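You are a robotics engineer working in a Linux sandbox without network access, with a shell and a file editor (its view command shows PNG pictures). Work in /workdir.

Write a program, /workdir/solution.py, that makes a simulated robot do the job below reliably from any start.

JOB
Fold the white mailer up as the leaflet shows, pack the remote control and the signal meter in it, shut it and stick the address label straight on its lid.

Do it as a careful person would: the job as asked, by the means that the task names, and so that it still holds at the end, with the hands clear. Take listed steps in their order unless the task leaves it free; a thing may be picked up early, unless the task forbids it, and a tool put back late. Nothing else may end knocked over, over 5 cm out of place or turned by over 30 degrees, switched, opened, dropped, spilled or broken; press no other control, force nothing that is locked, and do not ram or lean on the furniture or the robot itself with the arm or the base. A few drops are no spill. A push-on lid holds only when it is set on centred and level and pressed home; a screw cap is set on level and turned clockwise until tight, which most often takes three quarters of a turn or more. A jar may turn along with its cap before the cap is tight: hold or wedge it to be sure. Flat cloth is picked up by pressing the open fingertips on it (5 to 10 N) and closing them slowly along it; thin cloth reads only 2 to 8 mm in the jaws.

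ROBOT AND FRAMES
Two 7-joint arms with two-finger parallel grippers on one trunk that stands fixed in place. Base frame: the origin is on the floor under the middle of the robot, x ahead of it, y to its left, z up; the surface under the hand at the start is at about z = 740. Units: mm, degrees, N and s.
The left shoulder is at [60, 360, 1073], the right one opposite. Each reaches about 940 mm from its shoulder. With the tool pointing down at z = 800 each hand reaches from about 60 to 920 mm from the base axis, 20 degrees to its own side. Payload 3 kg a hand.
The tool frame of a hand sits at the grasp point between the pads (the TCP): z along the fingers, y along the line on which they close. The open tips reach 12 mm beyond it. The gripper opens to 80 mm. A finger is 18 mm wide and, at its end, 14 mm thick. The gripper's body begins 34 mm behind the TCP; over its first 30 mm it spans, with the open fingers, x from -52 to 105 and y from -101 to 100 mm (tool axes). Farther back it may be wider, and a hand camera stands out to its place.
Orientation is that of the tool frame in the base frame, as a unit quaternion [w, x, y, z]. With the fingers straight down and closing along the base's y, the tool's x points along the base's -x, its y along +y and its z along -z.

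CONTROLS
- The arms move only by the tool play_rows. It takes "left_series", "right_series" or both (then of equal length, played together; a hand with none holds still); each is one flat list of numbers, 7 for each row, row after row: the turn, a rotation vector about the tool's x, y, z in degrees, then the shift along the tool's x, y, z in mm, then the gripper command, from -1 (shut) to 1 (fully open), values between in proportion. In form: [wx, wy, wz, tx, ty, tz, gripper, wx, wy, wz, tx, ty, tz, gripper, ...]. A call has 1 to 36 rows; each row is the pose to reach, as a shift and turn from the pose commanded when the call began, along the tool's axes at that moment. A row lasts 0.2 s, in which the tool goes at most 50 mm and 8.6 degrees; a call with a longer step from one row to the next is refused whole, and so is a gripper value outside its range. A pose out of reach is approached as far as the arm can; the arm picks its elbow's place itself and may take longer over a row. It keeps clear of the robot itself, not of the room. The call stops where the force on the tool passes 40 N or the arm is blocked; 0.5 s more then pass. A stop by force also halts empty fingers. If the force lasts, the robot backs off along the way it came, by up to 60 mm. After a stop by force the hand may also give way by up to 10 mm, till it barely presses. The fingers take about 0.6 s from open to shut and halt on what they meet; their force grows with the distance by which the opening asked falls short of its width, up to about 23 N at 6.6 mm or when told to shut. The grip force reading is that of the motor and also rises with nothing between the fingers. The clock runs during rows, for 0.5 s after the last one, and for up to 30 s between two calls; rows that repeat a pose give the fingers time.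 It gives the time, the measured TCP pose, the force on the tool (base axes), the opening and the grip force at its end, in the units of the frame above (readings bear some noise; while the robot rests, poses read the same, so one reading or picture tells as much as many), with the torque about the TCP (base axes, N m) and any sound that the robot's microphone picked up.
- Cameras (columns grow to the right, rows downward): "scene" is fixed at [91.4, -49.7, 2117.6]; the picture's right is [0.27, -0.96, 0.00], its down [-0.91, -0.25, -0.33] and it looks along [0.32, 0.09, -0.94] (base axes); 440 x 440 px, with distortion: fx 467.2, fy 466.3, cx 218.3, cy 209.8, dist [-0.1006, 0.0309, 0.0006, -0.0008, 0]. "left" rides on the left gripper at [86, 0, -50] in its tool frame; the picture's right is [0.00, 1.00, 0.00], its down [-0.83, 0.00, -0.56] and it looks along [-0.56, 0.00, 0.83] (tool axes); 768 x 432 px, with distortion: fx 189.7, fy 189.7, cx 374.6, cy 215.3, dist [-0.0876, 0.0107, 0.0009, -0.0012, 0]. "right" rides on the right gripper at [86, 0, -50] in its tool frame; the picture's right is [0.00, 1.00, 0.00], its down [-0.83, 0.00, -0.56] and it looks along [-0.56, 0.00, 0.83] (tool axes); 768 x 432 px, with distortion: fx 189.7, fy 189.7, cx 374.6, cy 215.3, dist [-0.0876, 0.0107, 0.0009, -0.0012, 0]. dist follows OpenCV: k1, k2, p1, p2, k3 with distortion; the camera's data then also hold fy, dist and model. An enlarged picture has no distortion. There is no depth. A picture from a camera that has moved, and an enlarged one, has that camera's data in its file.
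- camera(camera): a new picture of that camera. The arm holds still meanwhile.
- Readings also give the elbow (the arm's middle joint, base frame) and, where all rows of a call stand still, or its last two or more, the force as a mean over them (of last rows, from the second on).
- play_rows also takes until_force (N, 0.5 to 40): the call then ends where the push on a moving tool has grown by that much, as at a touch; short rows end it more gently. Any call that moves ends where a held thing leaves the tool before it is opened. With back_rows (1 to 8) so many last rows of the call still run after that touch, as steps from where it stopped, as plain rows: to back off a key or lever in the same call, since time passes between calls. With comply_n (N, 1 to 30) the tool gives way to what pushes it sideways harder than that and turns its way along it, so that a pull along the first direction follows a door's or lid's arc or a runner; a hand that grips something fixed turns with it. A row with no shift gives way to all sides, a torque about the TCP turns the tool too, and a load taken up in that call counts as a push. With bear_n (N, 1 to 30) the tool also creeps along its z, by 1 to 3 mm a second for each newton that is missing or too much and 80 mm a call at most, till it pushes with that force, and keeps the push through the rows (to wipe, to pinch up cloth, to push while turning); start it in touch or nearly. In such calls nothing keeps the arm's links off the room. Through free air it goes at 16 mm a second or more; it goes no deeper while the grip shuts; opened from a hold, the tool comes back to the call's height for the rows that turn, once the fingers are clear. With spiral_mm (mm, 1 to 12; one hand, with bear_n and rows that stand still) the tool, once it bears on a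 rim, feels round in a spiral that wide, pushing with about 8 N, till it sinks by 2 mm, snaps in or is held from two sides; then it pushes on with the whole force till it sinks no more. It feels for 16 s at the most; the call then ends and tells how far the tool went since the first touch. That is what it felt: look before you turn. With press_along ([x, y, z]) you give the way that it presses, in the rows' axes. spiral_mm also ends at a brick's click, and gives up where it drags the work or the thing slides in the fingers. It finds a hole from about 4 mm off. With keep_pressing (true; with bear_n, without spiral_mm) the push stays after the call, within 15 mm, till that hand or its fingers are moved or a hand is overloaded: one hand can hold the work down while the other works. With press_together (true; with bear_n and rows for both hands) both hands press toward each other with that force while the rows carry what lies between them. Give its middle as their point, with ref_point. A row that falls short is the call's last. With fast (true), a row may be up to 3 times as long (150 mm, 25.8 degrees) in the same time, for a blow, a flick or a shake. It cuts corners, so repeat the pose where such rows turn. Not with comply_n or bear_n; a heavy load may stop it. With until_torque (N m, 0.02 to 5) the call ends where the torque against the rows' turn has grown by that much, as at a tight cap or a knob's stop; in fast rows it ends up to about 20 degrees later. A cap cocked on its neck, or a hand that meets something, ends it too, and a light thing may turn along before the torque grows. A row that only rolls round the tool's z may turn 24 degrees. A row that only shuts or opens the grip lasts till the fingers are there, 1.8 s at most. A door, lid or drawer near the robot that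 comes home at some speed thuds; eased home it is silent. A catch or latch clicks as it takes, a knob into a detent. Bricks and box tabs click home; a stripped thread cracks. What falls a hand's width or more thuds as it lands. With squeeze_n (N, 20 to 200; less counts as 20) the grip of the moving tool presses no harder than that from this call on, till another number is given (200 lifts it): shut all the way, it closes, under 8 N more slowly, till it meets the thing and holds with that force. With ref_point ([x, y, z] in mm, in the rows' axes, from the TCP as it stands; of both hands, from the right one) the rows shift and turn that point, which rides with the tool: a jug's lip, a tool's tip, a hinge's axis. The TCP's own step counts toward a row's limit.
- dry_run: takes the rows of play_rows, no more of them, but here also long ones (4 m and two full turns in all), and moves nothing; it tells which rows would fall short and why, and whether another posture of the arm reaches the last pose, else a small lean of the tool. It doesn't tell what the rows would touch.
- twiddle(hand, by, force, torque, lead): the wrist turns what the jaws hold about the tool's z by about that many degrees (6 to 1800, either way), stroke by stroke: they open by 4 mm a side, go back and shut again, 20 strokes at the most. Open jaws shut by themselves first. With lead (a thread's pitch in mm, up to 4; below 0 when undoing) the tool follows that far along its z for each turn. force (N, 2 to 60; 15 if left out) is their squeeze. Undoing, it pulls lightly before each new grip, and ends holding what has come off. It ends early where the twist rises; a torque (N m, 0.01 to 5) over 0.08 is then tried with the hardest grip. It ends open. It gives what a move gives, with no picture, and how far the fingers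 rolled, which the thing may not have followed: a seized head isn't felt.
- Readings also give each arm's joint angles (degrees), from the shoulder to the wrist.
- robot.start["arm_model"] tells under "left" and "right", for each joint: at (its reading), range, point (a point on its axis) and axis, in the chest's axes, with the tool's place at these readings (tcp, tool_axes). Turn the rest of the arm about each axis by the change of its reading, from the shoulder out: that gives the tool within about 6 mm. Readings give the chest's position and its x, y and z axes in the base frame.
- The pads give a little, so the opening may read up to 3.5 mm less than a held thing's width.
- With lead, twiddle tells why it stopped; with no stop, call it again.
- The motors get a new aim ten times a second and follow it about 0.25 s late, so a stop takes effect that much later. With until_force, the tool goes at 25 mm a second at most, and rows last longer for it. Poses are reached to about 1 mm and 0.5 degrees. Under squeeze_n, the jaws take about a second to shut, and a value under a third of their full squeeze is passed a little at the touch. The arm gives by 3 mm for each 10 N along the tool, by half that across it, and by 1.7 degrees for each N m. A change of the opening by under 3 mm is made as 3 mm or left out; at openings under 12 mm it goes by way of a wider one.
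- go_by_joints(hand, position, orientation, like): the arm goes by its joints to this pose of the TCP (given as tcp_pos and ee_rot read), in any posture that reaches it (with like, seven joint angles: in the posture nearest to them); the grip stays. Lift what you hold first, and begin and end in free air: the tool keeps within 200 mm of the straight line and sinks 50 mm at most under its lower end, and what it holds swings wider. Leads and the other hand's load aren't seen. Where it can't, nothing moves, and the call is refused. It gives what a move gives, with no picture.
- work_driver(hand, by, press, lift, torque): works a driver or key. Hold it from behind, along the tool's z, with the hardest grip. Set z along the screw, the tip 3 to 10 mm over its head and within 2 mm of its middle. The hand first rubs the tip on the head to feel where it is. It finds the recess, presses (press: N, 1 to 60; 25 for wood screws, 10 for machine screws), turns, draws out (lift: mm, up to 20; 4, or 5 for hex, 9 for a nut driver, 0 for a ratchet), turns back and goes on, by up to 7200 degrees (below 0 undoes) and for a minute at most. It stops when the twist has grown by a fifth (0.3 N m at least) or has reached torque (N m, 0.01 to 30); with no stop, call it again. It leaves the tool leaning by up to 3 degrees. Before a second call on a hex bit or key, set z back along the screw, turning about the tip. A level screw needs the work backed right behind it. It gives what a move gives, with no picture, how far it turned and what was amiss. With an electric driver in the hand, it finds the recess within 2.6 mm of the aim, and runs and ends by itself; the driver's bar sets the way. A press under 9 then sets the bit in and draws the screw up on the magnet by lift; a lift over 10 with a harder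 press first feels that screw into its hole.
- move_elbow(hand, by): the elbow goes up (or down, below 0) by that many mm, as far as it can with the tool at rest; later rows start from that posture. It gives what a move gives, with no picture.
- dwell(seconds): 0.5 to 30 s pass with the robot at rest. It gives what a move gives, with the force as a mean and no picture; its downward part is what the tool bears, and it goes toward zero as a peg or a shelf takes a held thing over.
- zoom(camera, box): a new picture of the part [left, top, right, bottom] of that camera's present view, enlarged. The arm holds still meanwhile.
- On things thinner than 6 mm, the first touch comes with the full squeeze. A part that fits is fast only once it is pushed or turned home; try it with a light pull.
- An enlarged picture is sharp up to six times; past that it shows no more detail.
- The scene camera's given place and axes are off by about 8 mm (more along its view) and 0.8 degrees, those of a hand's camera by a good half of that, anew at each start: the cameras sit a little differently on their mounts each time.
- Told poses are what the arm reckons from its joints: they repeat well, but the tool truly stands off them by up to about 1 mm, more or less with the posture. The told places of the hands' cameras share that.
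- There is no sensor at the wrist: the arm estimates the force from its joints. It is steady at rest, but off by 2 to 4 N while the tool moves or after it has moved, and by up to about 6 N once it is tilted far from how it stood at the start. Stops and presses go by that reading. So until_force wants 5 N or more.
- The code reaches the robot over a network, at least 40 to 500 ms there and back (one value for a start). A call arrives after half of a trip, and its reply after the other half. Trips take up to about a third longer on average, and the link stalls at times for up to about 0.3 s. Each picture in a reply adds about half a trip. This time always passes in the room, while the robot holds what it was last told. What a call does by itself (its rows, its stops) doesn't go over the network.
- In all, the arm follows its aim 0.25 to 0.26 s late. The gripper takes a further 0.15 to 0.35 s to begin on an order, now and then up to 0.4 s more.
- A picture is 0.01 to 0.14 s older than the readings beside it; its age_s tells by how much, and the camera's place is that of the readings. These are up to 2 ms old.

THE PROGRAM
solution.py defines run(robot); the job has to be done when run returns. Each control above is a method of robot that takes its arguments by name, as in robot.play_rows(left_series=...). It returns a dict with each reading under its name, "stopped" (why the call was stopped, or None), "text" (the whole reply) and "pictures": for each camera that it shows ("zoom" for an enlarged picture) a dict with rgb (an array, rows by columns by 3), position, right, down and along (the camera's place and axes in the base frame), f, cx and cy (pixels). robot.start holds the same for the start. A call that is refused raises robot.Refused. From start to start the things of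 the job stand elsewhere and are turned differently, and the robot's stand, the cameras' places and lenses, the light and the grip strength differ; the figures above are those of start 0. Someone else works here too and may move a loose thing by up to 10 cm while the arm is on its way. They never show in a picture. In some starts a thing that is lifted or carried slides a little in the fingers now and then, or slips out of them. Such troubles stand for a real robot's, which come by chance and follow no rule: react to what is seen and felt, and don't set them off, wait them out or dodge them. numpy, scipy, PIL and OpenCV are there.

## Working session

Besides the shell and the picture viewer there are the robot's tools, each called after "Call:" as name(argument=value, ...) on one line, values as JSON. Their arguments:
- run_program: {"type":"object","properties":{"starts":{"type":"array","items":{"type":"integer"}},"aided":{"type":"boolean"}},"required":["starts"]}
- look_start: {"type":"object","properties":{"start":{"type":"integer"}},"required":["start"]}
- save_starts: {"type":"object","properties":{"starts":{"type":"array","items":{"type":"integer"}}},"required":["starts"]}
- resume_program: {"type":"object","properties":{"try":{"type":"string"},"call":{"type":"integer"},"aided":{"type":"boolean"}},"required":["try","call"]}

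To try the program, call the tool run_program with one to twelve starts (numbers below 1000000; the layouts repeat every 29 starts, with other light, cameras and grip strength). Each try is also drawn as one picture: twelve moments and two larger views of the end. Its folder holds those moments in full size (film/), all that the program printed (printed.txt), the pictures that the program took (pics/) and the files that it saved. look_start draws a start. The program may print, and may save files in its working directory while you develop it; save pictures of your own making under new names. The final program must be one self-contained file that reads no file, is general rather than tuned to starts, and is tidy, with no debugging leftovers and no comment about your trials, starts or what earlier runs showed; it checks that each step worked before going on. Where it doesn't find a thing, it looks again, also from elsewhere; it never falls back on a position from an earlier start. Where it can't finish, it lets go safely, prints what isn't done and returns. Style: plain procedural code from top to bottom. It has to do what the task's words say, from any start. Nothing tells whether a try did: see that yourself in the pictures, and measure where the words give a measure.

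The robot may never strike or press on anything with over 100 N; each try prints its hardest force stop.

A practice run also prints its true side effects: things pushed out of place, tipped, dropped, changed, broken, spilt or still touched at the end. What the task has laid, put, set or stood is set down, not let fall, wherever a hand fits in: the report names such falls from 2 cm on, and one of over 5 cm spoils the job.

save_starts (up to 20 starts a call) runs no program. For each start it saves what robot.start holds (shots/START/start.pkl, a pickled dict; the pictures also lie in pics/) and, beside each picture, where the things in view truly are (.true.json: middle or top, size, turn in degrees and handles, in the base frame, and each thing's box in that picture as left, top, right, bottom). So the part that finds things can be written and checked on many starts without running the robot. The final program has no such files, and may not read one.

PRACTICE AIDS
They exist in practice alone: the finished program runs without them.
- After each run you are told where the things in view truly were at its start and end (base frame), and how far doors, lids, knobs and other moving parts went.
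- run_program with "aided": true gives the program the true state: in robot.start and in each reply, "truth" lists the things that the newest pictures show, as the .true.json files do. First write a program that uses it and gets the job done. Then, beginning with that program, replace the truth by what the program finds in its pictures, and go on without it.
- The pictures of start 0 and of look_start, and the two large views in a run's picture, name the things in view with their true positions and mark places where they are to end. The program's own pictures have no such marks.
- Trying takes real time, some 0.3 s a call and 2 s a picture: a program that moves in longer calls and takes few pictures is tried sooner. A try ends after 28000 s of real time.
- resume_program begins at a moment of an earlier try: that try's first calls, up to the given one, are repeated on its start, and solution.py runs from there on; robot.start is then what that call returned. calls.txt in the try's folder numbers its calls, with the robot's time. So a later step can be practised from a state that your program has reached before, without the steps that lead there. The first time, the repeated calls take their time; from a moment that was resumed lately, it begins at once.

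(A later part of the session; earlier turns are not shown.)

```bash
cd /workdir; ls; ls dev; cat mk.sh; cat dev/lib0.py
```

```text
dev
geo.py
mk.sh
pics
runs
shots
solution.py
start0
e1.py
e10.py
e2.py
e3.py
e4.py
e5.py
e6.py
e7.py
e8.py
e9.py
f1.py
f1b.py
f2.py
f2b.py
lib0.py
m1.py
m2.py
m3.py
m4.py
mont.py
t.py
t1.py
t2.py
t3.py
vis0.py
cd /workdir; cat dev/lib0.py dev/f1b.py dev/m1.py dev/m2.py dev/m3.py dev/m4.py dev/t.py > solution.py
import numpy as np, cv2, time, pickle
from scipy.spatial.transform import Rotation as Rot
np.set_printoptions(precision=1, suppress=True, linewidth=200)
S = {}
HANDS = ("left", "right")
DOWN = np.array([[-1., 0, 0], [0, 1, 0], [0, 0, -1]])

def rot(axis, deg):
    a = np.array({"x": [1, 0, 0], "y": [0, 1, 0], "z": [0, 0, 1]}[axis] if isinstance(axis, str) else axis, float)
    return Rot.from_rotvec(a / np.linalg.norm(a) * np.radians(deg)).as_matrix()

def measured(h, r=None):
    r = r or S["last"]
    q = r[h + "_ee_rot"]
    return np.array(r[h + "_tcp_pos"], float), Rot.from_quat([q[1], q[2], q[3], q[0]]).as_matrix()

def begin(robot):
    S["robot"] = robot
    S["last"] = robot.start
    S["cmd"] = {h: measured(h) for h in HANDS}
    S["grip"] = {h: robot.start[h + "_width"] for h in HANDS}

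def steps(h, way, mm, deg):
    p, R = S["cmd"][h]; g = S["grip"][h]
    out = []
    for w in way:
        p1, R1 = np.array(w[0], float), w[1]
        g1 = w[2] if len(w) > 2 else g
        rv = Rot.from_matrix(R.T @ R1).as_rotvec()
        n = max(1, int(np.ceil(max(np.linalg.norm(p1 - p) / mm, np.degrees(np.linalg.norm(rv)) / deg))))
        for k in range(1, n + 1):
            out.append((p + (p1 - p) * k / n, R @ Rot.from_rotvec(rv * k / n).as_matrix(), g1))
        p, R, g = p1, R1, g1
    return out

def move(left=None, right=None, mm=40, deg=8, tol=12, **kw):
    rows = {h: steps(h, w, mm, deg) for h, w in (("left", left), ("right", right)) if w is not None}
    n = max(len(v) for v in rows.values())
    for v in rows.values():
        v += [v[-1]] * (n - len(v))
    for i in range(0, n, 36):
        args = {}
        for h, v in rows.items():
            p0, R0 = S["cmd"][h]
            args[h + "_series"] = [float(x) for p, R, g in v[i:i + 36] for x in
                                   (*Rot.from_matrix(R0.T @ R).as_rotvec(degrees=True), *(R0.T @ (p - p0)), np.clip(g / 40 - 1, -1, 1))]
        r = S["last"] = S["robot"].play_rows(**args, **kw)
        for h, v in rows.items():
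            p, R, g = v[i:i + 36][-1]
            S["cmd"][h] = measured(h) if r["stopped"] or "bear_n" in kw else (p, R)
            S["grip"][h] = g
        extra = {k: v for k, v in r.items() if not k.startswith(("left_", "right_", "chest", "left joints", "right joints")) and k not in ("stopped", "text", "clock", "truth", "pictures")}
        extra = {k: v for k, v in extra.items() if not k.startswith("stop")}
        if extra: print("NOTE", str(extra)[:300])
        if r["stopped"]:
            print("STOPPED:", r["stopped"][:70])
            if "until_force" not in kw and "left the tool" not in r["stopped"]: show(); raise SystemExit
            break
        if any(np.linalg.norm(measured(h)[0] - S["cmd"][h][0]) > tol for h in rows):
            show('OFF', q=True); raise SystemExit
    return r

def go(h, *way, **kw):
    return move(**{h: way}, **kw)

def show(tag="", hands=HANDS, q=False):
    r = S["last"]
    for h in hands:
        p, R = measured(h)
        B, O = S.get("B", np.eye(3)), S.get("O", 0)
        print(tag, h[0], "t=%.0f" % r["clock"], "tip", B.T @ (p + 12 * R[:, 2] - O), "err", B.T @ (p - S["cmd"][h][0]), "re %.1f" % np.degrees(Rot.from_matrix(R.T @ S["cmd"][h][1]).magnitude()), "F", B.T @ r[h + "_wrist_force"], "w", r[h + "_width"], np.round(r[h + "_joint angles"]).astype(int) if q else "")

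def truth(r=None):
    return {t["name"].replace("white mailer ", ""): t for t in (r or S["last"]).get("truth", [])}

def angles(r=None):
    return {n: t["now"] for n, t in truth(r).items() if "now" in t}

def frame_from_truth(r=None):
    T = truth(r); m = T["white mailer"]
    c = np.array(m["centre"], float); yaw = m["yaw"]
    for n, ref in (("right inner wall", 0), ("left inner wall", 180), ("tuck flap", 90)):
        if n in T and abs(T[n]["now"]) < 1 and abs(T[n]["centre"][2] - 741) < 2:
            d = np.array(T[n]["centre"]) - c
            yaw = np.degrees(np.arctan2(d[1], d[0])) - ref
            break
    S["O"] = np.array([c[0], c[1], 740.]); S["B"] = rot("z", yaw)
    print("frame", c, yaw)

def W(u, v, z):
    return S["O"] + S["B"] @ np.array([u, v, z], float)

def tool(cam_az, tilt=0, toward=0):
    """Fingers down, camera side at azimuth cam_az; then the tips swung by tilt toward azimuth 'toward'."""
    R = rot("z", cam_az - 180) @ DOWN
    return S["B"] @ rot(rot("z", toward) @ [0, -1, 0], tilt) @ R

def at(u, v, z, R, g=0, pt=(0, 0, 12)):
    return (W(u, v, z) - R @ np.array(pt, float), R, g)

def ang(tag="", cam=None):
    r = S["robot"].camera(camera=cam) if cam else S["last"]
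    T = truth(r)
    m = T.get("white mailer", {})
    print(tag, *[round(x) for x in m.get("centre", [])[:2] + [m.get("yaw", 0)]], m.get("tilt") or "", " ".join("%s=%.0f" % ("".join(w[0] for w in n.split()), t["now"]) for n, t in T.items() if "now" in t and abs(t["now"]) > 1.5))

def tip(h):
    p, R = measured(h)
    return S["B"].T @ (p + 12 * R[:, 2] - S["O"])

def press(h, n, rows=6, **kw):
    p, R = S["cmd"][h]
    return go(h, *[(p, R)] * rows, bear_n=n, keep_pressing=True, **kw)

def liftoff(h, d=25):
    p, R = S["cmd"][h]
    go(h, (p + [0, 0, d], R), (p + [0, 0, d], R), mm=15, tol=99)
    S["cmd"][h] = measured(h)

def Bv(v): return S["B"].T @ np.array(v)
def F(h): return Bv(S["last"][h + "_wrist_force"])
def cs(a): return np.array([np.cos(np.radians(a)), np.sin(np.radians(a))])

def flapper(hu, hv, az, cam_az, w=80, lean=0):
    """Pose maker: leading finger's outer bottom corner at s outward of the hinge, height z."""
    R = tool(cam_az, lean, cam_az + 180); e = cs(az)
    sy = -np.sign((S["B"].T @ R[:, 1])[:2] @ e)
    def pl(s, z, w=w, inner=False):
        return at(hu + e[0] * s, hv + e[1] * s, z, R, w, (0, sy * (w / 2 + (0 if inner else 13)), 12))
    return pl

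def onflap(a, r, n):
    c, s = cs(a)
    return np.array([r * c - n * s, 1.5 + r * s + n * c])

def lift(h, pl, L, top=55, ov=5):
    go(h, pl(L + 14, 12)); go(h, pl(L + 10, 0.8), mm=4)
    go(h, pl(L - ov, 0.6), mm=4); print("lift F", F(h))
    go(h, *[pl(*onflap(a, L - ov, -0.9)) for a in range(0, top + 1, 5)], mm=4); print("lift F", F(h)); ang("lifted")
    go(h, pl(*onflap(top, L + 8, -0.9)), pl(L + 15, L * 0.8), mm=8); ang("rest")

def sweep_pt(a, L, d=12, ov=3):
    if a <= 90: return onflap(a, L - ov, -1.5) - [0, d]
    return onflap(a, L - d - ov, -1.5)
```

```bash
cd /workdir; cat dev/f1b.py dev/m1.py dev/m2.py
```

```text
def refit(tag=""):
    """Frame from the true floor place and the far panels."""
    T = truth(); m = T["white mailer"]; c = np.array(m["centre"], float)
    pts = [(np.array(T[n]["centre"][:2]), np.array(q)) for n, q in (("left inner wall", (-190, 0)), ("right inner wall", (190, 0)), ("left wall top", (-158.3, 0)), ("right wall top", (158.3, 0)), ("left outer wall", (-125.3, 0)), ("right outer wall", (125.3, 0)))
           if n in T and T[n]["centre"][2] < 744]
    yaw = m["yaw"]
    if pts:
        pts.append((c[:2], np.zeros(2)))
        A = np.array([p for p, q in pts]); Q = np.array([q for p, q in pts], float)
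        d = ((A - A.mean(0)) * (Q - Q.mean(0))[:, :1]).sum(0); yaw = np.degrees(np.arctan2(d[1], d[0]))
        c[:2] = A.mean(0) - cs(yaw) * Q[:, 0].mean()
    S["O"] = np.array([c[0], c[1], 740.]); S["B"] = rot("z", yaw); S["yaw"] = yaw
    ang(tag)

def setframe(x, y, yaw):
    S["O"] = np.array([x, y, 740.]); S["B"] = rot("z", yaw); S["yaw"] = yaw

def overview():
    move(left=[at(-190, 40, 230, tool(180), 0)], right=[at(190, 40, 230, tool(0), 0)])
    S["robot"].camera(camera="right"); S["last"] = S["robot"].dwell(seconds=0.5); refit("seen")

def shift(x, y, yaw):
    def both(d, z): return dict(left=[at(-149.2 - d, 66.8 + d, z, tool(180), 0)], right=[at(149.2 + d, -66.8 - d, z, tool(0), 0)])
    move(**both(8, 60)); move(**both(8, 6)); move(**both(8, 0.8), mm=4); move(**both(0, 0.8), mm=4)
    a = np.array([*S["O"][:2], S["yaw"]]); b = np.array([x, y, yaw]); L, R = [], []
    for t in np.linspace(0, 1, 9)[1:]:
        setframe(*(a + (b - a) * t)); w = both(0, 0.8); L += w["left"]; R += w["right"]
    move(left=L, right=R, mm=15, deg=4)
    move(**both(5, 0.8), mm=4); move(**both(5, 40)); refit("shifted")

def pair_fold(flaps, hold=6):
    """flaps: {hand: (pose maker, length, end angle, radius)}"""
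    def both(f, **kw): return move(**{h: f(*v) for h, v in flaps.items()}, **kw)
    both(lambda pl, L, top, r: [pl(L + 9, 70, 0), pl(L + 9, 8, 0)])
    both(lambda pl, L, top, r: [pl(L + 8, 0.7, 0), pl(L + 2, 0.7, 0), pl(L - 1, 0.7, 0), pl(L - 3.5, 0.7, 0)], mm=7); print("F", F("left"), F("right"))
    both(lambda pl, L, top, r: [pl(*onflap(a, L - 3.5, -0.8), 0) for a in range(0, 46, 5)], mm=9); print("F", F("left"), F("right")); ang("lifted")
    both(lambda pl, L, top, r: [pl(*onflap(45, L + 6, -0.8), 0), pl(L + 8, 0.6 * L, 0), pl(L + 8, 3, 0)], mm=12); ang("rest")
    def path(pl, L, top, r):
        out = []
        for k in np.linspace(0, 1, 29):
            a = 15 + 75 * min(1, k / 0.6) + (top - 90) * max(0, (k - 0.6) / 0.4)
            if a <= 90: p = onflap(a, L - 2, -1.5) - [0, min(L - 2 - r, 10 + (L - 12 - r) * max(0, a - 45) / 45)]
            else: p = onflap(a, r, -1.5)
            out.append(pl(*p, float(np.clip((a - 40) * 1.2, 0, 80))))
        return out
    both(path, mm=12); S["last"] = S["robot"].dwell(seconds=hold); print("F", F("left"), F("right")); ang("held")
    both(lambda *v: path(*v)[::-1][:12:2] + [v[0](20, v[3], 80), v[0](20, 90, 80)], mm=20); refit("rest")

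def pinch_pose(hv, hz, a, r, cam, u, w):
    """Hand astride a panel that leaves the line (hv, hz) at the angle a from +v."""
    c, s = cs(a)
    return at(u, hv + r * c, hz + r * s, tool(cam, 90 - a, -90), w)

def zfold():
    def far(th, be, ga, w=0, r=18):
        p = np.array([51.5, 1.5]) + 59 * cs(th) + 99.6 * cs(th + be)
        return pinch_pose(*p, th + be + ga, r, 0, 22, w)
    def near(a, w=0, r=22, dz=0): return pinch_pose(-51.5, 1.5 + dz, 180 - a, r, 180, -22, w)
    move(left=[near(80, 40, 90), near(80, 40)], right=[far(0, 0, 72, 40, 90), far(0, 0, 72, 40)])
    move(left=[near(80)] * 4, right=[far(0, 0, 72)] * 4); show("pinched"); ang()
    move(left=[near(72, dz=-1.5)], right=[far(a, 0, 72 - 0.6 * a) for a in range(0, 61, 5)], mm=15); print(F("left"), F("right")); ang("up")
    for way in ([(50, -5, 40), (40, -12, 45), (32, -22, 55), (40, -40, 65)], [(60, -60, 65), (90, -75, 55)], [(115, -85, 48), (140, -90, 38)]):
        go("right", *[far(*w) for w in way], mm=10); print(F("left"), F("right")); ang(way[-1])
    S["last"] = S["robot"].dwell(seconds=6); ang("held")
    move(left=[near(72, dz=-1.5), near(84)], right=[far(115, -70, 45), far(84, -50, 60)], mm=12); print(F("left"), F("right")); ang("back")
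    move(left=[near(84, 30)] * 3 + [near(84, 30, 90)], right=[far(84, -50, 60, 30)] * 3 + [far(84, -50, 60, 30, 80)]); refit("free")


def leaning(cam_az, lean):
    return tool(cam_az, lean, cam_az + 180)

def low(u, v, z, R, w, y=0):
    """Pose that puts the fingertips' lowest point (at y along the closing line) on (u, v, z)."""
    x = 6 * np.clip(-R[2, 0] * 20, -1, 1)
    return at(u, v, z + 3, R, w, (x, y, 9))

def flapper(hu, hv, az, cam_az, lean=0):
    R = leaning(cam_az, lean); e = cs(az)
    sy = -np.sign((S["B"].T @ R[:, 1])[:2] @ e)
    return lambda s, z, w=0: low(hu + e[0] * s, hv + e[1] * s, z, R, w, sy * (w / 2 + 13))

def hold(h, u, v, R, against=(0, 0), w=80, n=30, z=3):
    go(h, low(u, v, z + 12, R, w)); go(h, low(u, v, z - 1, R, w), mm=5)
    down = [float(x) for x in -R[2]]
    press(h, n, press_along=down); f = F(h)
    p, R1 = S["cmd"][h]
    q = p + S["B"] @ np.r_[(f[:2] - against) / 3, 0]
    go(h, (q, R1), (q, R1), (q, R1), bear_n=n, keep_pressing=True, press_along=down)
    print("hold", f, F(h), tip(h))

def first_lift(h, pl, L, az, top=50):
    out = S["B"] @ np.r_[cs(az), 0]
    push = lambda: np.dot(S["last"][h + "_wrist_force"], out)
    go(h, pl(L + 9, 70), pl(L + 9, 8)); go(h, pl(L + 7, 0.3), pl(L + 3, 0.3), mm=7); f0 = push(); print("z", F(h))
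    ov = 3
    go(h, pl(L - ov, 0.3), mm=3); f1 = push() - f0
    ov += np.clip((11 - f1) / 2.5, -2, 4); print("push %.1f ov %.1f" % (f1, ov))
    go(h, *[pl(*onflap(a, L - ov, -1.2)) for a in range(0, top + 1, 5)], mm=9); print("F", F(h)); ang("lifted")
    go(h, pl(*onflap(top, L + 6, -1.2)), pl(L + 8, 0.6 * L), pl(L + 8, 2), mm=12); ang("rest")

def sweep(h, pl, L, top, r, hold_s=6):
    path = []
    for k in np.linspace(0, 1, 29):
        a = 11 + 79 * min(1, k / 0.6) + (top - 90) * max(0, (k - 0.6) / 0.4)
        if a <= 90: p = onflap(a, L - 3, -1.5) - [0, min(L - 3 - r, 8 + (L - 11 - r) * max(0, a - 45) / 45)]
        else: p = onflap(a, r, -1.5)
        path.append(pl(*p, float(np.clip((a - 40) * 1.2, 0, 80))))
    go(h, *path, mm=12); S["last"] = S["robot"].dwell(seconds=hold_s); print("F", F(h)); ang("held")
    go(h, *path[::-1][:12:2], pl(28, r, 80), pl(28, 90, 80), mm=20); ang("rest")

def ends():
    RL, RR = leaning(180, 22), leaning(0, 22)
    move(left=[low(-150, 0, 100, RL, 0), low(-24, -133, 70, RL, 0)], right=[low(150, 0, 100, RR, 80), low(24, 30, 40, RR, 80)])
    hold("right", 24, 30, RR, (0, 5))
    pl = flapper(-24, -51.5, -90, 180, 22)
    first_lift("left", pl, 59, -90)
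    liftoff("right", 20); hold("right", 24, 125, RR, (0, 5))
    sweep("left", pl, 59, 159, 44)
    liftoff("right", 30)

def tuck_and_wings():
    RL, RR = leaning(180, 22), leaning(0, 22)
    move(left=[low(-24, -100, 110, RL, 80), low(-24, 90, 110, RL, 80), low(-24, 90, 40, RL, 80)], right=[low(24, 285, 70, RR, 0)]); refit("")
    hold("left", -24, 90, RL, (0, -5))
    pl = flapper(24, 210.1, 90, 0, 22)
    first_lift("right", pl, 52.4, 90)
    sweep("right", pl, 52.4, 115, 38)
    liftoff("left", 90); refit("")
    move(left=[at(-180, 170, 110, tool(-90), 0)], right=[at(180, 170, 110, tool(-90), 0)])
    pair_fold({"left": (flapper(-84.5, 170, 180, -90), 48.5, 152, 27), "right": (flapper(84.5, 170, 0, -90), 48.5, 152, 27)})

def posture(h, pose):
    p, R = pose[:2]; s = SIDE[h]
    a = s * np.degrees(np.arctan2(p[1] + s * 360, p[0] - 60))
    cam = (s * np.degrees(np.arctan2(R[1, 0], R[0, 0])) + 180 + 90) % 360 - 90
    q = Rot.from_matrix(R).as_quat()
    S["last"] = S["robot"].go_by_joints(hand=h, position=[float(x) for x in p], orientation=[float(x) for x in q[[3, 0, 1, 2]]], like=[float(a), -10, 0, 145, 0, 40, float(a - cam)])
    S["cmd"][h] = (p, R)

def zfold(x):
    def wing(th, lid, w=0, n=4):
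        p = np.array([51.5, 1.5]) + 59 * cs(th) + 26 * cs(lid) + n * cs(lid + 90)
        return at(84.5, *p, leaning(270, lid), w)
    RH = leaning(270, 24)
    move(left=[at(-170, 100, 140, tool(270), 80)], right=[wing(0, 0, 30, 90)])
    go("right", wing(0, 0, 30), mm=20); go("right", *[wing(0, 0)] * 4)
    setframe(x, -20, -90); go("right", wing(0, 0), mm=15); ang("dragged")
    zfold2()

def zfold2():
    def wing(th, lid, w=0, n=4):
        p = np.array([51.5, 1.5]) + 59 * cs(th) + 26 * cs(lid) + n * cs(lid + 90)
        return at(84.5, *p, leaning(270, lid), w)
    RH = leaning(270, 24)
    posture("left", low(-150, -10, 140, leaning(270, 10), 80)); go("left", low(-150, -22, 30, RH, 80), low(-40, -22, 30, RH, 80))
    hold("left", -40, -22, RH, (0, -4), n=27)
    go("right", *[wing(t, np.interp(t, (0, 30, 70, 160), (0, 14, 8, 10))) for t in np.linspace(5, 159, 34)], mm=10)
    S["last"] = S["robot"].dwell(seconds=6); print(F("right"), end=""); ang("held")
    go("right", *[wing(t, 10) for t in range(150, 89, -10)], mm=12)
    go("right", *[wing(90, 10, 30)] * 3, wing(90, 10, 30, 80)); liftoff("left", 30); go("left", low(-40, -26, 130, RH, 80)); refit("free")
```

```bash
cd /workdir; cat dev/m3.py dev/m4.py dev/t.py; cat dev/vis0.py; cat dev/mont.py
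```

```text
SIDE = {"left": -1, "right": 1}
OTHER = {"left": "right", "right": "left"}

def az(h, a):
    """An azimuth given for the right side, mirrored for the left."""
    return a if h == "right" else 180 - a

def ear_pose(h, back, phi, w=0, z=31, rho=38):
    s, b = SIDE[h], 1 if back else -1
    c, n = cs(phi)
    R = leaning(az(h, -phi), 12) if back else tool(az(h, 180 + phi))
    return at(s * (92.3 + rho * c), b * (51.5 - rho * n), z + 12, R, w, (0, 0, 0))

def ear_push(h, back, phi, z=26, rho=35):
    s, b = SIDE[h], 1 if back else -1
    c, n = cs(phi); off = 1.5 + 9 * abs(c) + 6.5 * abs(n)
    return at(s * (92.3 + rho * c + off * n + 46.5), b * (51.5 - rho * n + off * c), z, tool(270), 80)

def ears(h, top=160):
    o = OTHER[h]; s = SIDE[h]
    move(**{o: [at(-s * 200, 0, 150, tool(az(o, 0)), 64)], h: [at(s * 170, 0, 150, tool(270), 80)]})
    for k in HANDS: posture(k, S["cmd"][k])
    go(o, low(-s * 180, 0, 40, tool(az(o, 0)), 64))
    hold(o, -s * 180, 0, tool(az(o, 0)), w=64, n=28)
    for back in (True, False):
        a0 = 5 if back else 12
        go(h, ear_pose(h, back, 90, 80, 110), ear_pose(h, back, a0, 80, 110), ear_pose(h, back, a0, 80))
        go(h, *[ear_pose(h, back, a0)] * 4)
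        go(h, *[ear_pose(h, back, a) for a in np.linspace(a0, top, 22)], mm=12)
        S["last"] = S["robot"].dwell(seconds=8); print(F(h), S["last"][h + "_width"], end=""); ang("held")
        go(h, *[ear_pose(h, back, a) for a in np.linspace(top, 90, 10)], *[ear_pose(h, back, 90, 30)] * 3, ear_pose(h, back, 90, 30, 110), mm=20); ang("rest")
    liftoff(o, 90)

def abc(h):
    T = truth(); return [round(T.get(h + n, {}).get("now", -99)) for n in (" outer wall", " wall top", " inner wall", " back ear")]

def heard(): return [v for k, v in S["last"].items() if "sound" in k or "hear" in k]

def roll(h, verbose=True, y=None):
    o = OTHER[h]; s = SIDE[h]
    def st(tag):
        if verbose: print(tag, abc(h), F(h).round().astype(int), Bv(measured(h)[0] - S["cmd"][h][0]).round().astype(int), *heard())
    RP = leaning(az(o, 0), 18)
    P = lambda z, w: at(-s * 64, -53, z, RP, w)
    def pl(a, z, w=0, v=-30, tilt=0, corner=1):
        return at(s * a, v, z, tool(270, tilt, az(h, 180)), w, (0, -s * corner * (w / 2 + 13) * np.sign((S["B"].T @ tool(270))[0, 1]), 12))
    move(**{o: [P(150, 36)], h: [pl(226, 150)]})
    for k in HANDS: posture(k, S["cmd"][k])
    go(o, P(38, 36), mm=15); go(o, *[P(38, 0)] * 4); refit("pinched")
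    if y is not None: setframe(430, y, -90); move(**{o: [P(38, 0)], h: [pl(226, 120)]}, mm=10); refit("dragged")
    hem = lambda a, r, n=-1.1: pl(*(onflap(a, r, n) + [160, 0])); L = 57
    go(h, pl(226, 40)); go(h, pl(226, 8), mm=10); go(h, hem(0, L + 7), hem(0, L + 2), hem(0, L - 1), hem(0, L - 3), mm=7); st("push")
    go(h, *[hem(a, L - 3) for a in range(0, 51, 5)], mm=9); st("hem")
    go(h, hem(50, L + 6), pl(226, 35), pl(226, 2), mm=12); st("rest")
    go(h, pl(214, 2), pl(210, 16), pl(204, 32, 12), pl(184, 61, 12), pl(160, 81, 12), mm=6); st("up")
    arc = lambda t: np.array([95.8, 1.5]) + 100.3 * cs(t + 22.5)
    go(h, *[pl(*arc(t), 12) for t in range(35, 93, 3)], mm=8); st("stand")
    lead = arc(92)
    go(h, *[pl(*lead, 12, tilt=t) for t in range(0, 36, 5)]); st("rolled")
    top = lambda g: np.array([95.4, 60.5]) + 14.8 * cs(g - 22)
    for g0, g1 in ((142, 155), (155, 175), (175, 195), (195, 215)):
        go(h, *[pl(*(top(g) - np.clip((g - 142) / 15, 0, 1) * np.array([1.5 * cs(g)[1], 2.5])), 12, tilt=max(0, 195 - g), corner=-1) for g in np.linspace(g0, g1, 5)], mm=4, deg=5); st(g1)
    go(h, pl(44, 70, 12), mm=4); go(h, *[pl(44, 70, 70)] * 3); st("over")
    for way in ([(45, 54, 62, -20)], [(51, 40, 40, -10)], [(63, 31, 23, 0), (72, 31, 13, 0)]):
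        go(h, *[pl(*w) for w in way], mm=6); st(way[-1][:2])
    click(h)

def click(h):
    o = OTHER[h]; s = SIDE[h]
    def st(tag): print(tag, abc(h), F(h).round().astype(int), Bv(measured(h)[0] - S["cmd"][h][0]).round().astype(int), S["last"][h + "_width"], *heard())
    RP = leaning(az(o, 0), 18)
    P = lambda z, w: at(-s * 64, -53, z, RP, w)
    R = tool(270)
    go(h, at(s * 91.5, 0, 19, R, 13), mm=4); st(19)
    for z in (16, 13, 11, 9):
        go(h, at(s * 91.5, 0, z, R, 13), mm=3, tol=20); st(z)
        if abc(h)[1] > 79 or F(h)[2] > 25: break
    go(h, *[at(s * 92.3, 0, z, R, 0)] * 6, tol=20); st("shut")
    if not heard(): S["last"] = S["robot"].dwell(seconds=3); st("dwell")
    go(h, *[at(s * 92.3, 0, 20, R, 40)] * 4); go(h, at(s * 92.3, 0, 90, R, 40)); st("up")
    go(o, *[P(38, 30)] * 3, P(120, 30)); ang()

def run(robot):
    begin(robot); setframe(429, -50.5, -90.5); S["grip"]["left"] = 0; S["grip"]["right"] = 13
    click("right"); overview(); roll("left")
import numpy as np, cv2, json, pickle, glob
def project(pic, P):
    d = np.asarray(P, float) - pic["position"]
    z = d @ np.asarray(pic["along"])
    zz = np.where(z > 1, z, 1.)
    x, y = d @ np.asarray(pic["right"]) / zz, d @ np.asarray(pic["down"]) / zz
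    ok = (z > 1)
    if "dist" in pic:
        k1, k2, p1, p2, k3 = pic["dist"]
        r2 = x * x + y * y
        ok &= r2 < 9
        s = 1 + r2 * (k1 + r2 * (k2 + r2 * k3))
        x, y = x * s + 2 * p1 * x * y + p2 * (r2 + 2 * x * x), y * s + p1 * (r2 + 2 * y * y) + 2 * p2 * x * y
    u, v = pic["cx"] + pic["f"] * x, pic["cy"] + pic.get("fy", pic["f"]) * y
    return np.stack([np.where(ok, u, -1e4), np.where(ok, v, -1e4)], -1)
def warp(pic, P):
    uv = project(pic, P).astype(np.float32)
    return cv2.remap(pic["rgb"], uv[..., 0], uv[..., 1], cv2.INTER_LINEAR)
def loadpic(path):
    p = json.load(open(path.replace(".png", ".json")))
    p = {k: (np.array(v) if isinstance(v, list) else v) for k, v in p.items()}
    p["rgb"] = cv2.imread(path)[..., ::-1].copy()
    return p
def start_truth(s):
    T = {}
    for f in glob.glob(f'/workdir/shots/{s}/pics/*.true.json'):
        for t in json.load(open(f))['things']: T[t['name']] = t
    return T
import sys
from PIL import Image, ImageDraw
import os
out=sys.argv[1]; cols=int(sys.argv[2]); fs=sys.argv[3:]
ims=[Image.open(f).convert('RGB') for f in fs]
w=max(i.size[0] for i in ims); h=max(i.size[1] for i in ims)
rows=(len(ims)+cols-1)//cols
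W=Image.new('RGB',(w*cols,h*rows))
for k,(i,f) in enumerate(zip(ims,fs)):
    W.paste(i,((k%cols)*w,(k//cols)*h)); ImageDraw.Draw(W).text(((k%cols)*w+3,(k//cols)*h+3),os.path.basename(f),fill=(255,255,0))
W.save(out)
```

```bash
cd /workdir; ls runs | tail -8; cat runs/056*/printed.txt; cat runs/056*/calls.txt | tail -60; ls runs/056*/ runs/056*/film runs/056*/pics
```

```text
049_start1
050_start1
051_start1
052_start1
053_start1
054_start1
055_start1
056_start1
STOPPED: stopped in row 4 (right hand): the held thing left the tool; the comma
19 [90, 70, 108, 90] [ 0 -1  2] [0 0 0] 13.0
16 [90, 70, 108, 90] [0 0 6] [0 0 2] 12.8
13 [90, 70, 107, 90] [ 1 -2 13] [-1  0  5] 12.8
11 [90, 70, 107, 90] [ 0 -3 19] [-1  1  7] 12.8
9 [90, 70, 107, 90] [ 1 -5 24] [-1  1  9] 12.8
shut [90, 73, 107, 90] [ 4 -5 25] [-1  1  9] 9.2
dwell [90, 75, 105, 90] [ 2 -5 26] [0 1 9] 9.2
up [90, 74, 105, 89] [-1 -2 -1] [ 1  0 -1] 40.2
 428 -51 -91  rwt=74 riw=105 row=90 rbe=89 rfe=90 lfe=85 rlw=88 fw=90 bw=82 lbe=87 l=-78
seen 428 -51 -91  rlw=88 llw=88 rwt=74 rbe=89 lbe=87 row=90 riw=105 rfe=90 lfe=85
pinched 426 -51 -91  rfe=90 riw=105 rwt=74 row=90 fw=90 rbe=90 bw=82 lfe=85 rlw=88 l=-78
push [1, -99, 0, 87] [-5  1  1] [-2  0  0]
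hem [0, -99, 26, 87] [-6  2  4] [-2  0  1]
rest [0, -99, 8, 87] [ 0 -1  1] [0 0 0]
up [31, -99, 25, 87] [-2 -1  1] [0 0 1]
stand [90, -99, 25, 90] [-3  1  3] [-1  0  0]
rolled [90, -99, 23, 90] [-1  0  3] [0 0 1]
155 [90, -99, 18, 90] [-2  1  7] [-1  0  2]
175 [90, -99, 17, 90] [-2  0  5] [0 0 2]
195 [90, -99, 17, 90] [-1 -2  8] [0 0 3]
215 [90, -99, 22, 90] [ 0  0 11] [1 1 6]
over [87, -99, 17, 89] [0 1 1] [-1  0  0]
(45, 54) [84, -99, 23, 88] [1 0 4] [0 0 1]
(51, 40) [86, -99, 56, 89] [ 1 -1  3] [ 0 -1  1]
(72, 31) [89, -99, 79, 89] [ 2 -2  8] [2 0 4]
OFF l t=401 tip [-88.2   0.9  31.6] err [ 2.7  0.9 12.6] re 2.8 F [-4.7 -9.4 31.8] w 16.6 [ 39  24   2 139   4  16  36]
OFF r t=401 tip [ 63.7 -50.   37.7] err [-0.5  0.6 -0.3] re 0.7 F [-1.5  3.6 -0.3] w 2.9 [  70   18  -26  150   89   20 -130]
109 288.3 s dwell
110 291.2 s play_rows
111 293.1 s go_by_joints
112 294.1 s go_by_joints
113 296.3 s play_rows
114 298.1 s play_rows
115 299.6 s play_rows
116 300.9 s play_rows
117 302.3 s play_rows
118 303.9 s play_rows
119 306.6 s play_rows
120 308.6 s play_rows
121 313.5 s play_rows
122 318.2 s play_rows
123 320.9 s play_rows
124 323.0 s play_rows
125 325.3 s play_rows
126 327.4 s play_rows
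127 329.0 s play_rows
128 330.4 s play_rows
129 331.6 s play_rows
130 332.9 s play_rows
131 334.1 s play_rows
132 335.4 s play_rows
133 337.2 s play_rows
134 338.0 s play_rows
135 338.7 s play_rows
136 339.5 s play_rows
137 340.3 s play_rows
138 342.2 s play_rows
139 345.8 s dwell
140 347.2 s play_rows
141 348.1 s play_rows
142 349.9 s play_rows
143 352.8 s play_rows
144 352.9 s camera
145 354.0 s dwell
146 357.0 s play_rows
147 358.6 s go_by_joints
148 360.7 s go_by_joints
149 362.8 s play_rows
150 364.6 s play_rows
151 365.8 s play_rows
152 367.1 s play_rows
153 368.7 s play_rows
154 371.4 s play_rows
155 373.4 s play_rows
156 378.0 s play_rows
157 382.7 s play_rows
158 384.9 s play_rows
159 387.1 s play_rows
160 389.0 s play_rows
161 390.8 s play_rows
162 392.4 s play_rows
163 393.7 s play_rows
164 395.4 s play_rows
165 396.8 s play_rows
166 397.9 s play_rows
167 399.4 s play_rows
168 400.6 s play_rows
runs/056_start1/:
calls.txt
film
film.png
pics
printed.txt
solution.py

runs/056_start1/film:
00_158s.png
01_167s.png
02_191s.png
03_201s.png
04_228s.png
05_245s.png
06_278s.png
07_293s.png
08_325s.png
09_346s.png
10_385s.png
11_401s.png

runs/056_start1/pics:
184_right.json
184_right.png
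```

View /workdir/start0/pics/000_scene.png

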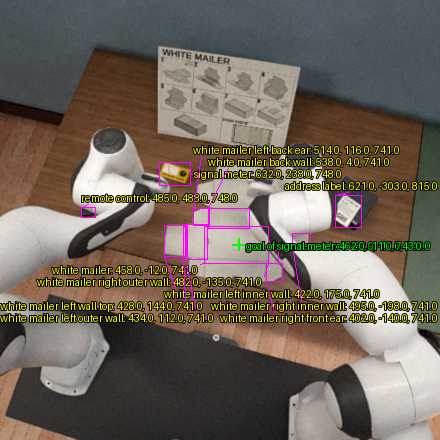

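View /workdir/runs/056_start1/film.png

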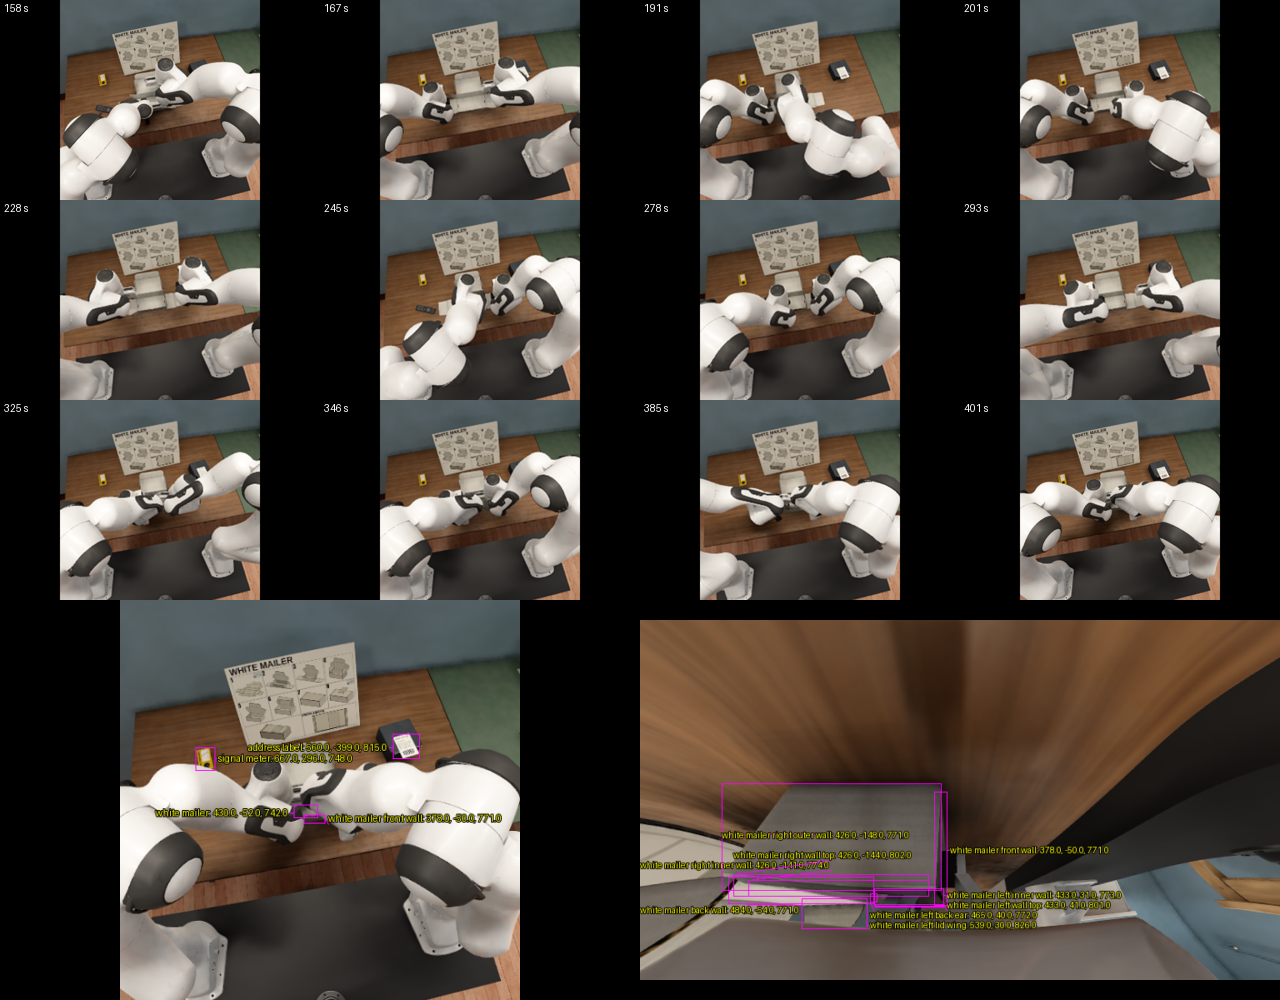

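View /workdir/runs/056_start1/pics/184_right.png

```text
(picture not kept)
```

```bash
cd /workdir; cat runs/055*/printed.txt; echo ------; cat runs/051*/printed.txt | tail -25; grep -l -i "click" runs/*/printed.txt
```

```text
hold [-1.5 -6.3 28.1] [-0.4 -1.2 26.7] [-179.6   -0.3    2.9]
[ 9.8 -9.3 11. ] 6.2held 431 -20 -90  rbe=146 bw=81 rlw=88 lfe=-17 lbe=-27 l=-77 fw=80
rest 431 -20 -90  lfe=-17 rbe=87 lbe=-27 rlw=88 rfe=-17 bw=83
[6.  6.2 7.6] 7.0held 430 -20 -91  rfe=144 fw=80 rbe=87 lfe=-17 lbe=-27 bw=83
rest 430 -20 -91  lfe=-17 rfe=85 lbe=-27 rbe=87 rlw=88 fw=87
 430 -20 -91  rfe=85 rbe=87 lfe=-17 lbe=-27 rlw=88 fw=87
hold [ 3.6 -7.3 28.9] [ 2.1 -1.8 26.9] [180.5  -0.1   3.2]
[-10.1  -7.9  14.1] 6.2held 430 -20 -91  lbe=146 bw=81 llw=88 rfe=85 rbe=87 l=-77 fw=87
rest 430 -20 -91  lbe=87 rfe=85 rbe=87 llw=88 lfe=-17 bw=83
[-10.9   5.7  10. ] 6.8held 430 -20 -91  lfe=144 fw=80 lbe=87 rbe=87 rfe=85 bw=83
rest 430 -20 -91  rfe=85 lfe=85 rbe=87 lbe=87 llw=88 fw=88
seen 429 -20 -91  rlw=88 llw=88 rbe=87 lbe=87 rfe=85 lfe=85
pinched 428 -20 -91  lfe=85 fw=90 lbe=87 bw=82 llw=88 rfe=85 l=-77
dragged 428 -51 -91  lfe=85 fw=90 lbe=87 bw=81 rfe=85 llw=88
push [0, 0, 0, 87] [6 0 1] [2 0 0]
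hem [0, 14, 33, 87] [7 0 5] [2 0 2]
rest [0, 0, 11, 87] [-1 -1  1] [0 0 0]
up [29, 16, 39, 86] [ 1 -2 -1] [0 0 0]
stand [90, 18, 40, 90] [ 2 -1  1] [0 0 0]
rolled [90, 18, 38, 90] [ 2 -3  7] [0 0 2]
155 [90, 23, 37, 90] [ 2 -1  9] [1 1 3]
175 [89, 54, 33, 89] [0 2 5] [0 0 2]
195 [88, 74, 31, 89] [4 1 8] [1 1 3]
215 [87, 82, 39, 89] [ 5 -1 16] [0 1 5]
over [83, 64, 29, 88] [-1 -1  1] [0 0 1]
(45, 54) [80, 65, 48, 89] [-1 -3  4] [-1  0  1]
(51, 40) [85, 52, 82, 88] [-4 -3  2] [-1  0  0]
(72, 31) [90, 73, 100, 89] [-3 -4  4] [-1 -1  2]
shut [90, 69, 111, 90] [-1 -6  7] [-1 -1  2]
19 [90, 69, 111, 90] [  1 -12  37] [-1  0 14]
STOPPED: stopped in row 1 (right hand): the force on the tool passed its limit 
 l t=340 tip [-64.3 -50.7  37.5] err [-0.1  0.9 -0.5] re 0.8 F [1.4 3.5 0.9] w 2.9 
 r t=340 tip [91.5  0.6 32.1] err [0. 0. 0.] re 0.0 F [-1.8 -2.6  2.9] w 9.4 
------
shut [90.1, 69.5, 110.6] 81.1 [ 3.2 -9.4 37. ] 9.1 [] [92.3  2.4 18.2]
t angles: [21.4, 21.4, 7.2, 148.0, -14.2, 10.5, 43.0]
right_elbow: [233.9, -279.9, 1336.9]
right joints allow a turn about the tool's z of: [50.0, -290.0]
chest position: [-0.5, -0.0, 1073.0]
chest axes: [[1.0, 0.0, 0.0006], [0.0, 1.0, 0.0], [-0.0006, 0.0, 1.0]]
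stops so far: 1, the hardest at 125 N
dwell [90.0, 81.4, 99.0] 86.6 [ 2.3 -3.8 32.2] 9.4 ['click'] [91.4  3.  16.9]
open [89.6, 81.2, 98.0] 88.2 [-0.1 -0.4  0.6] 49.3 [] [91.8  2.8 17.1]
up [89.6, 81.2, 98.0] 88.2 [-0.9 -1.1  0.1] 49.3 [] [92.6  1.5 76.3]
 [427.0, -41.0, 742.0] -91.0  rwt=81 lfe=83 riw=98 row=90 rbe=89 fw=90 lbe=83 rlw=72 bw=88
runs/051_start1/printed.txt
```

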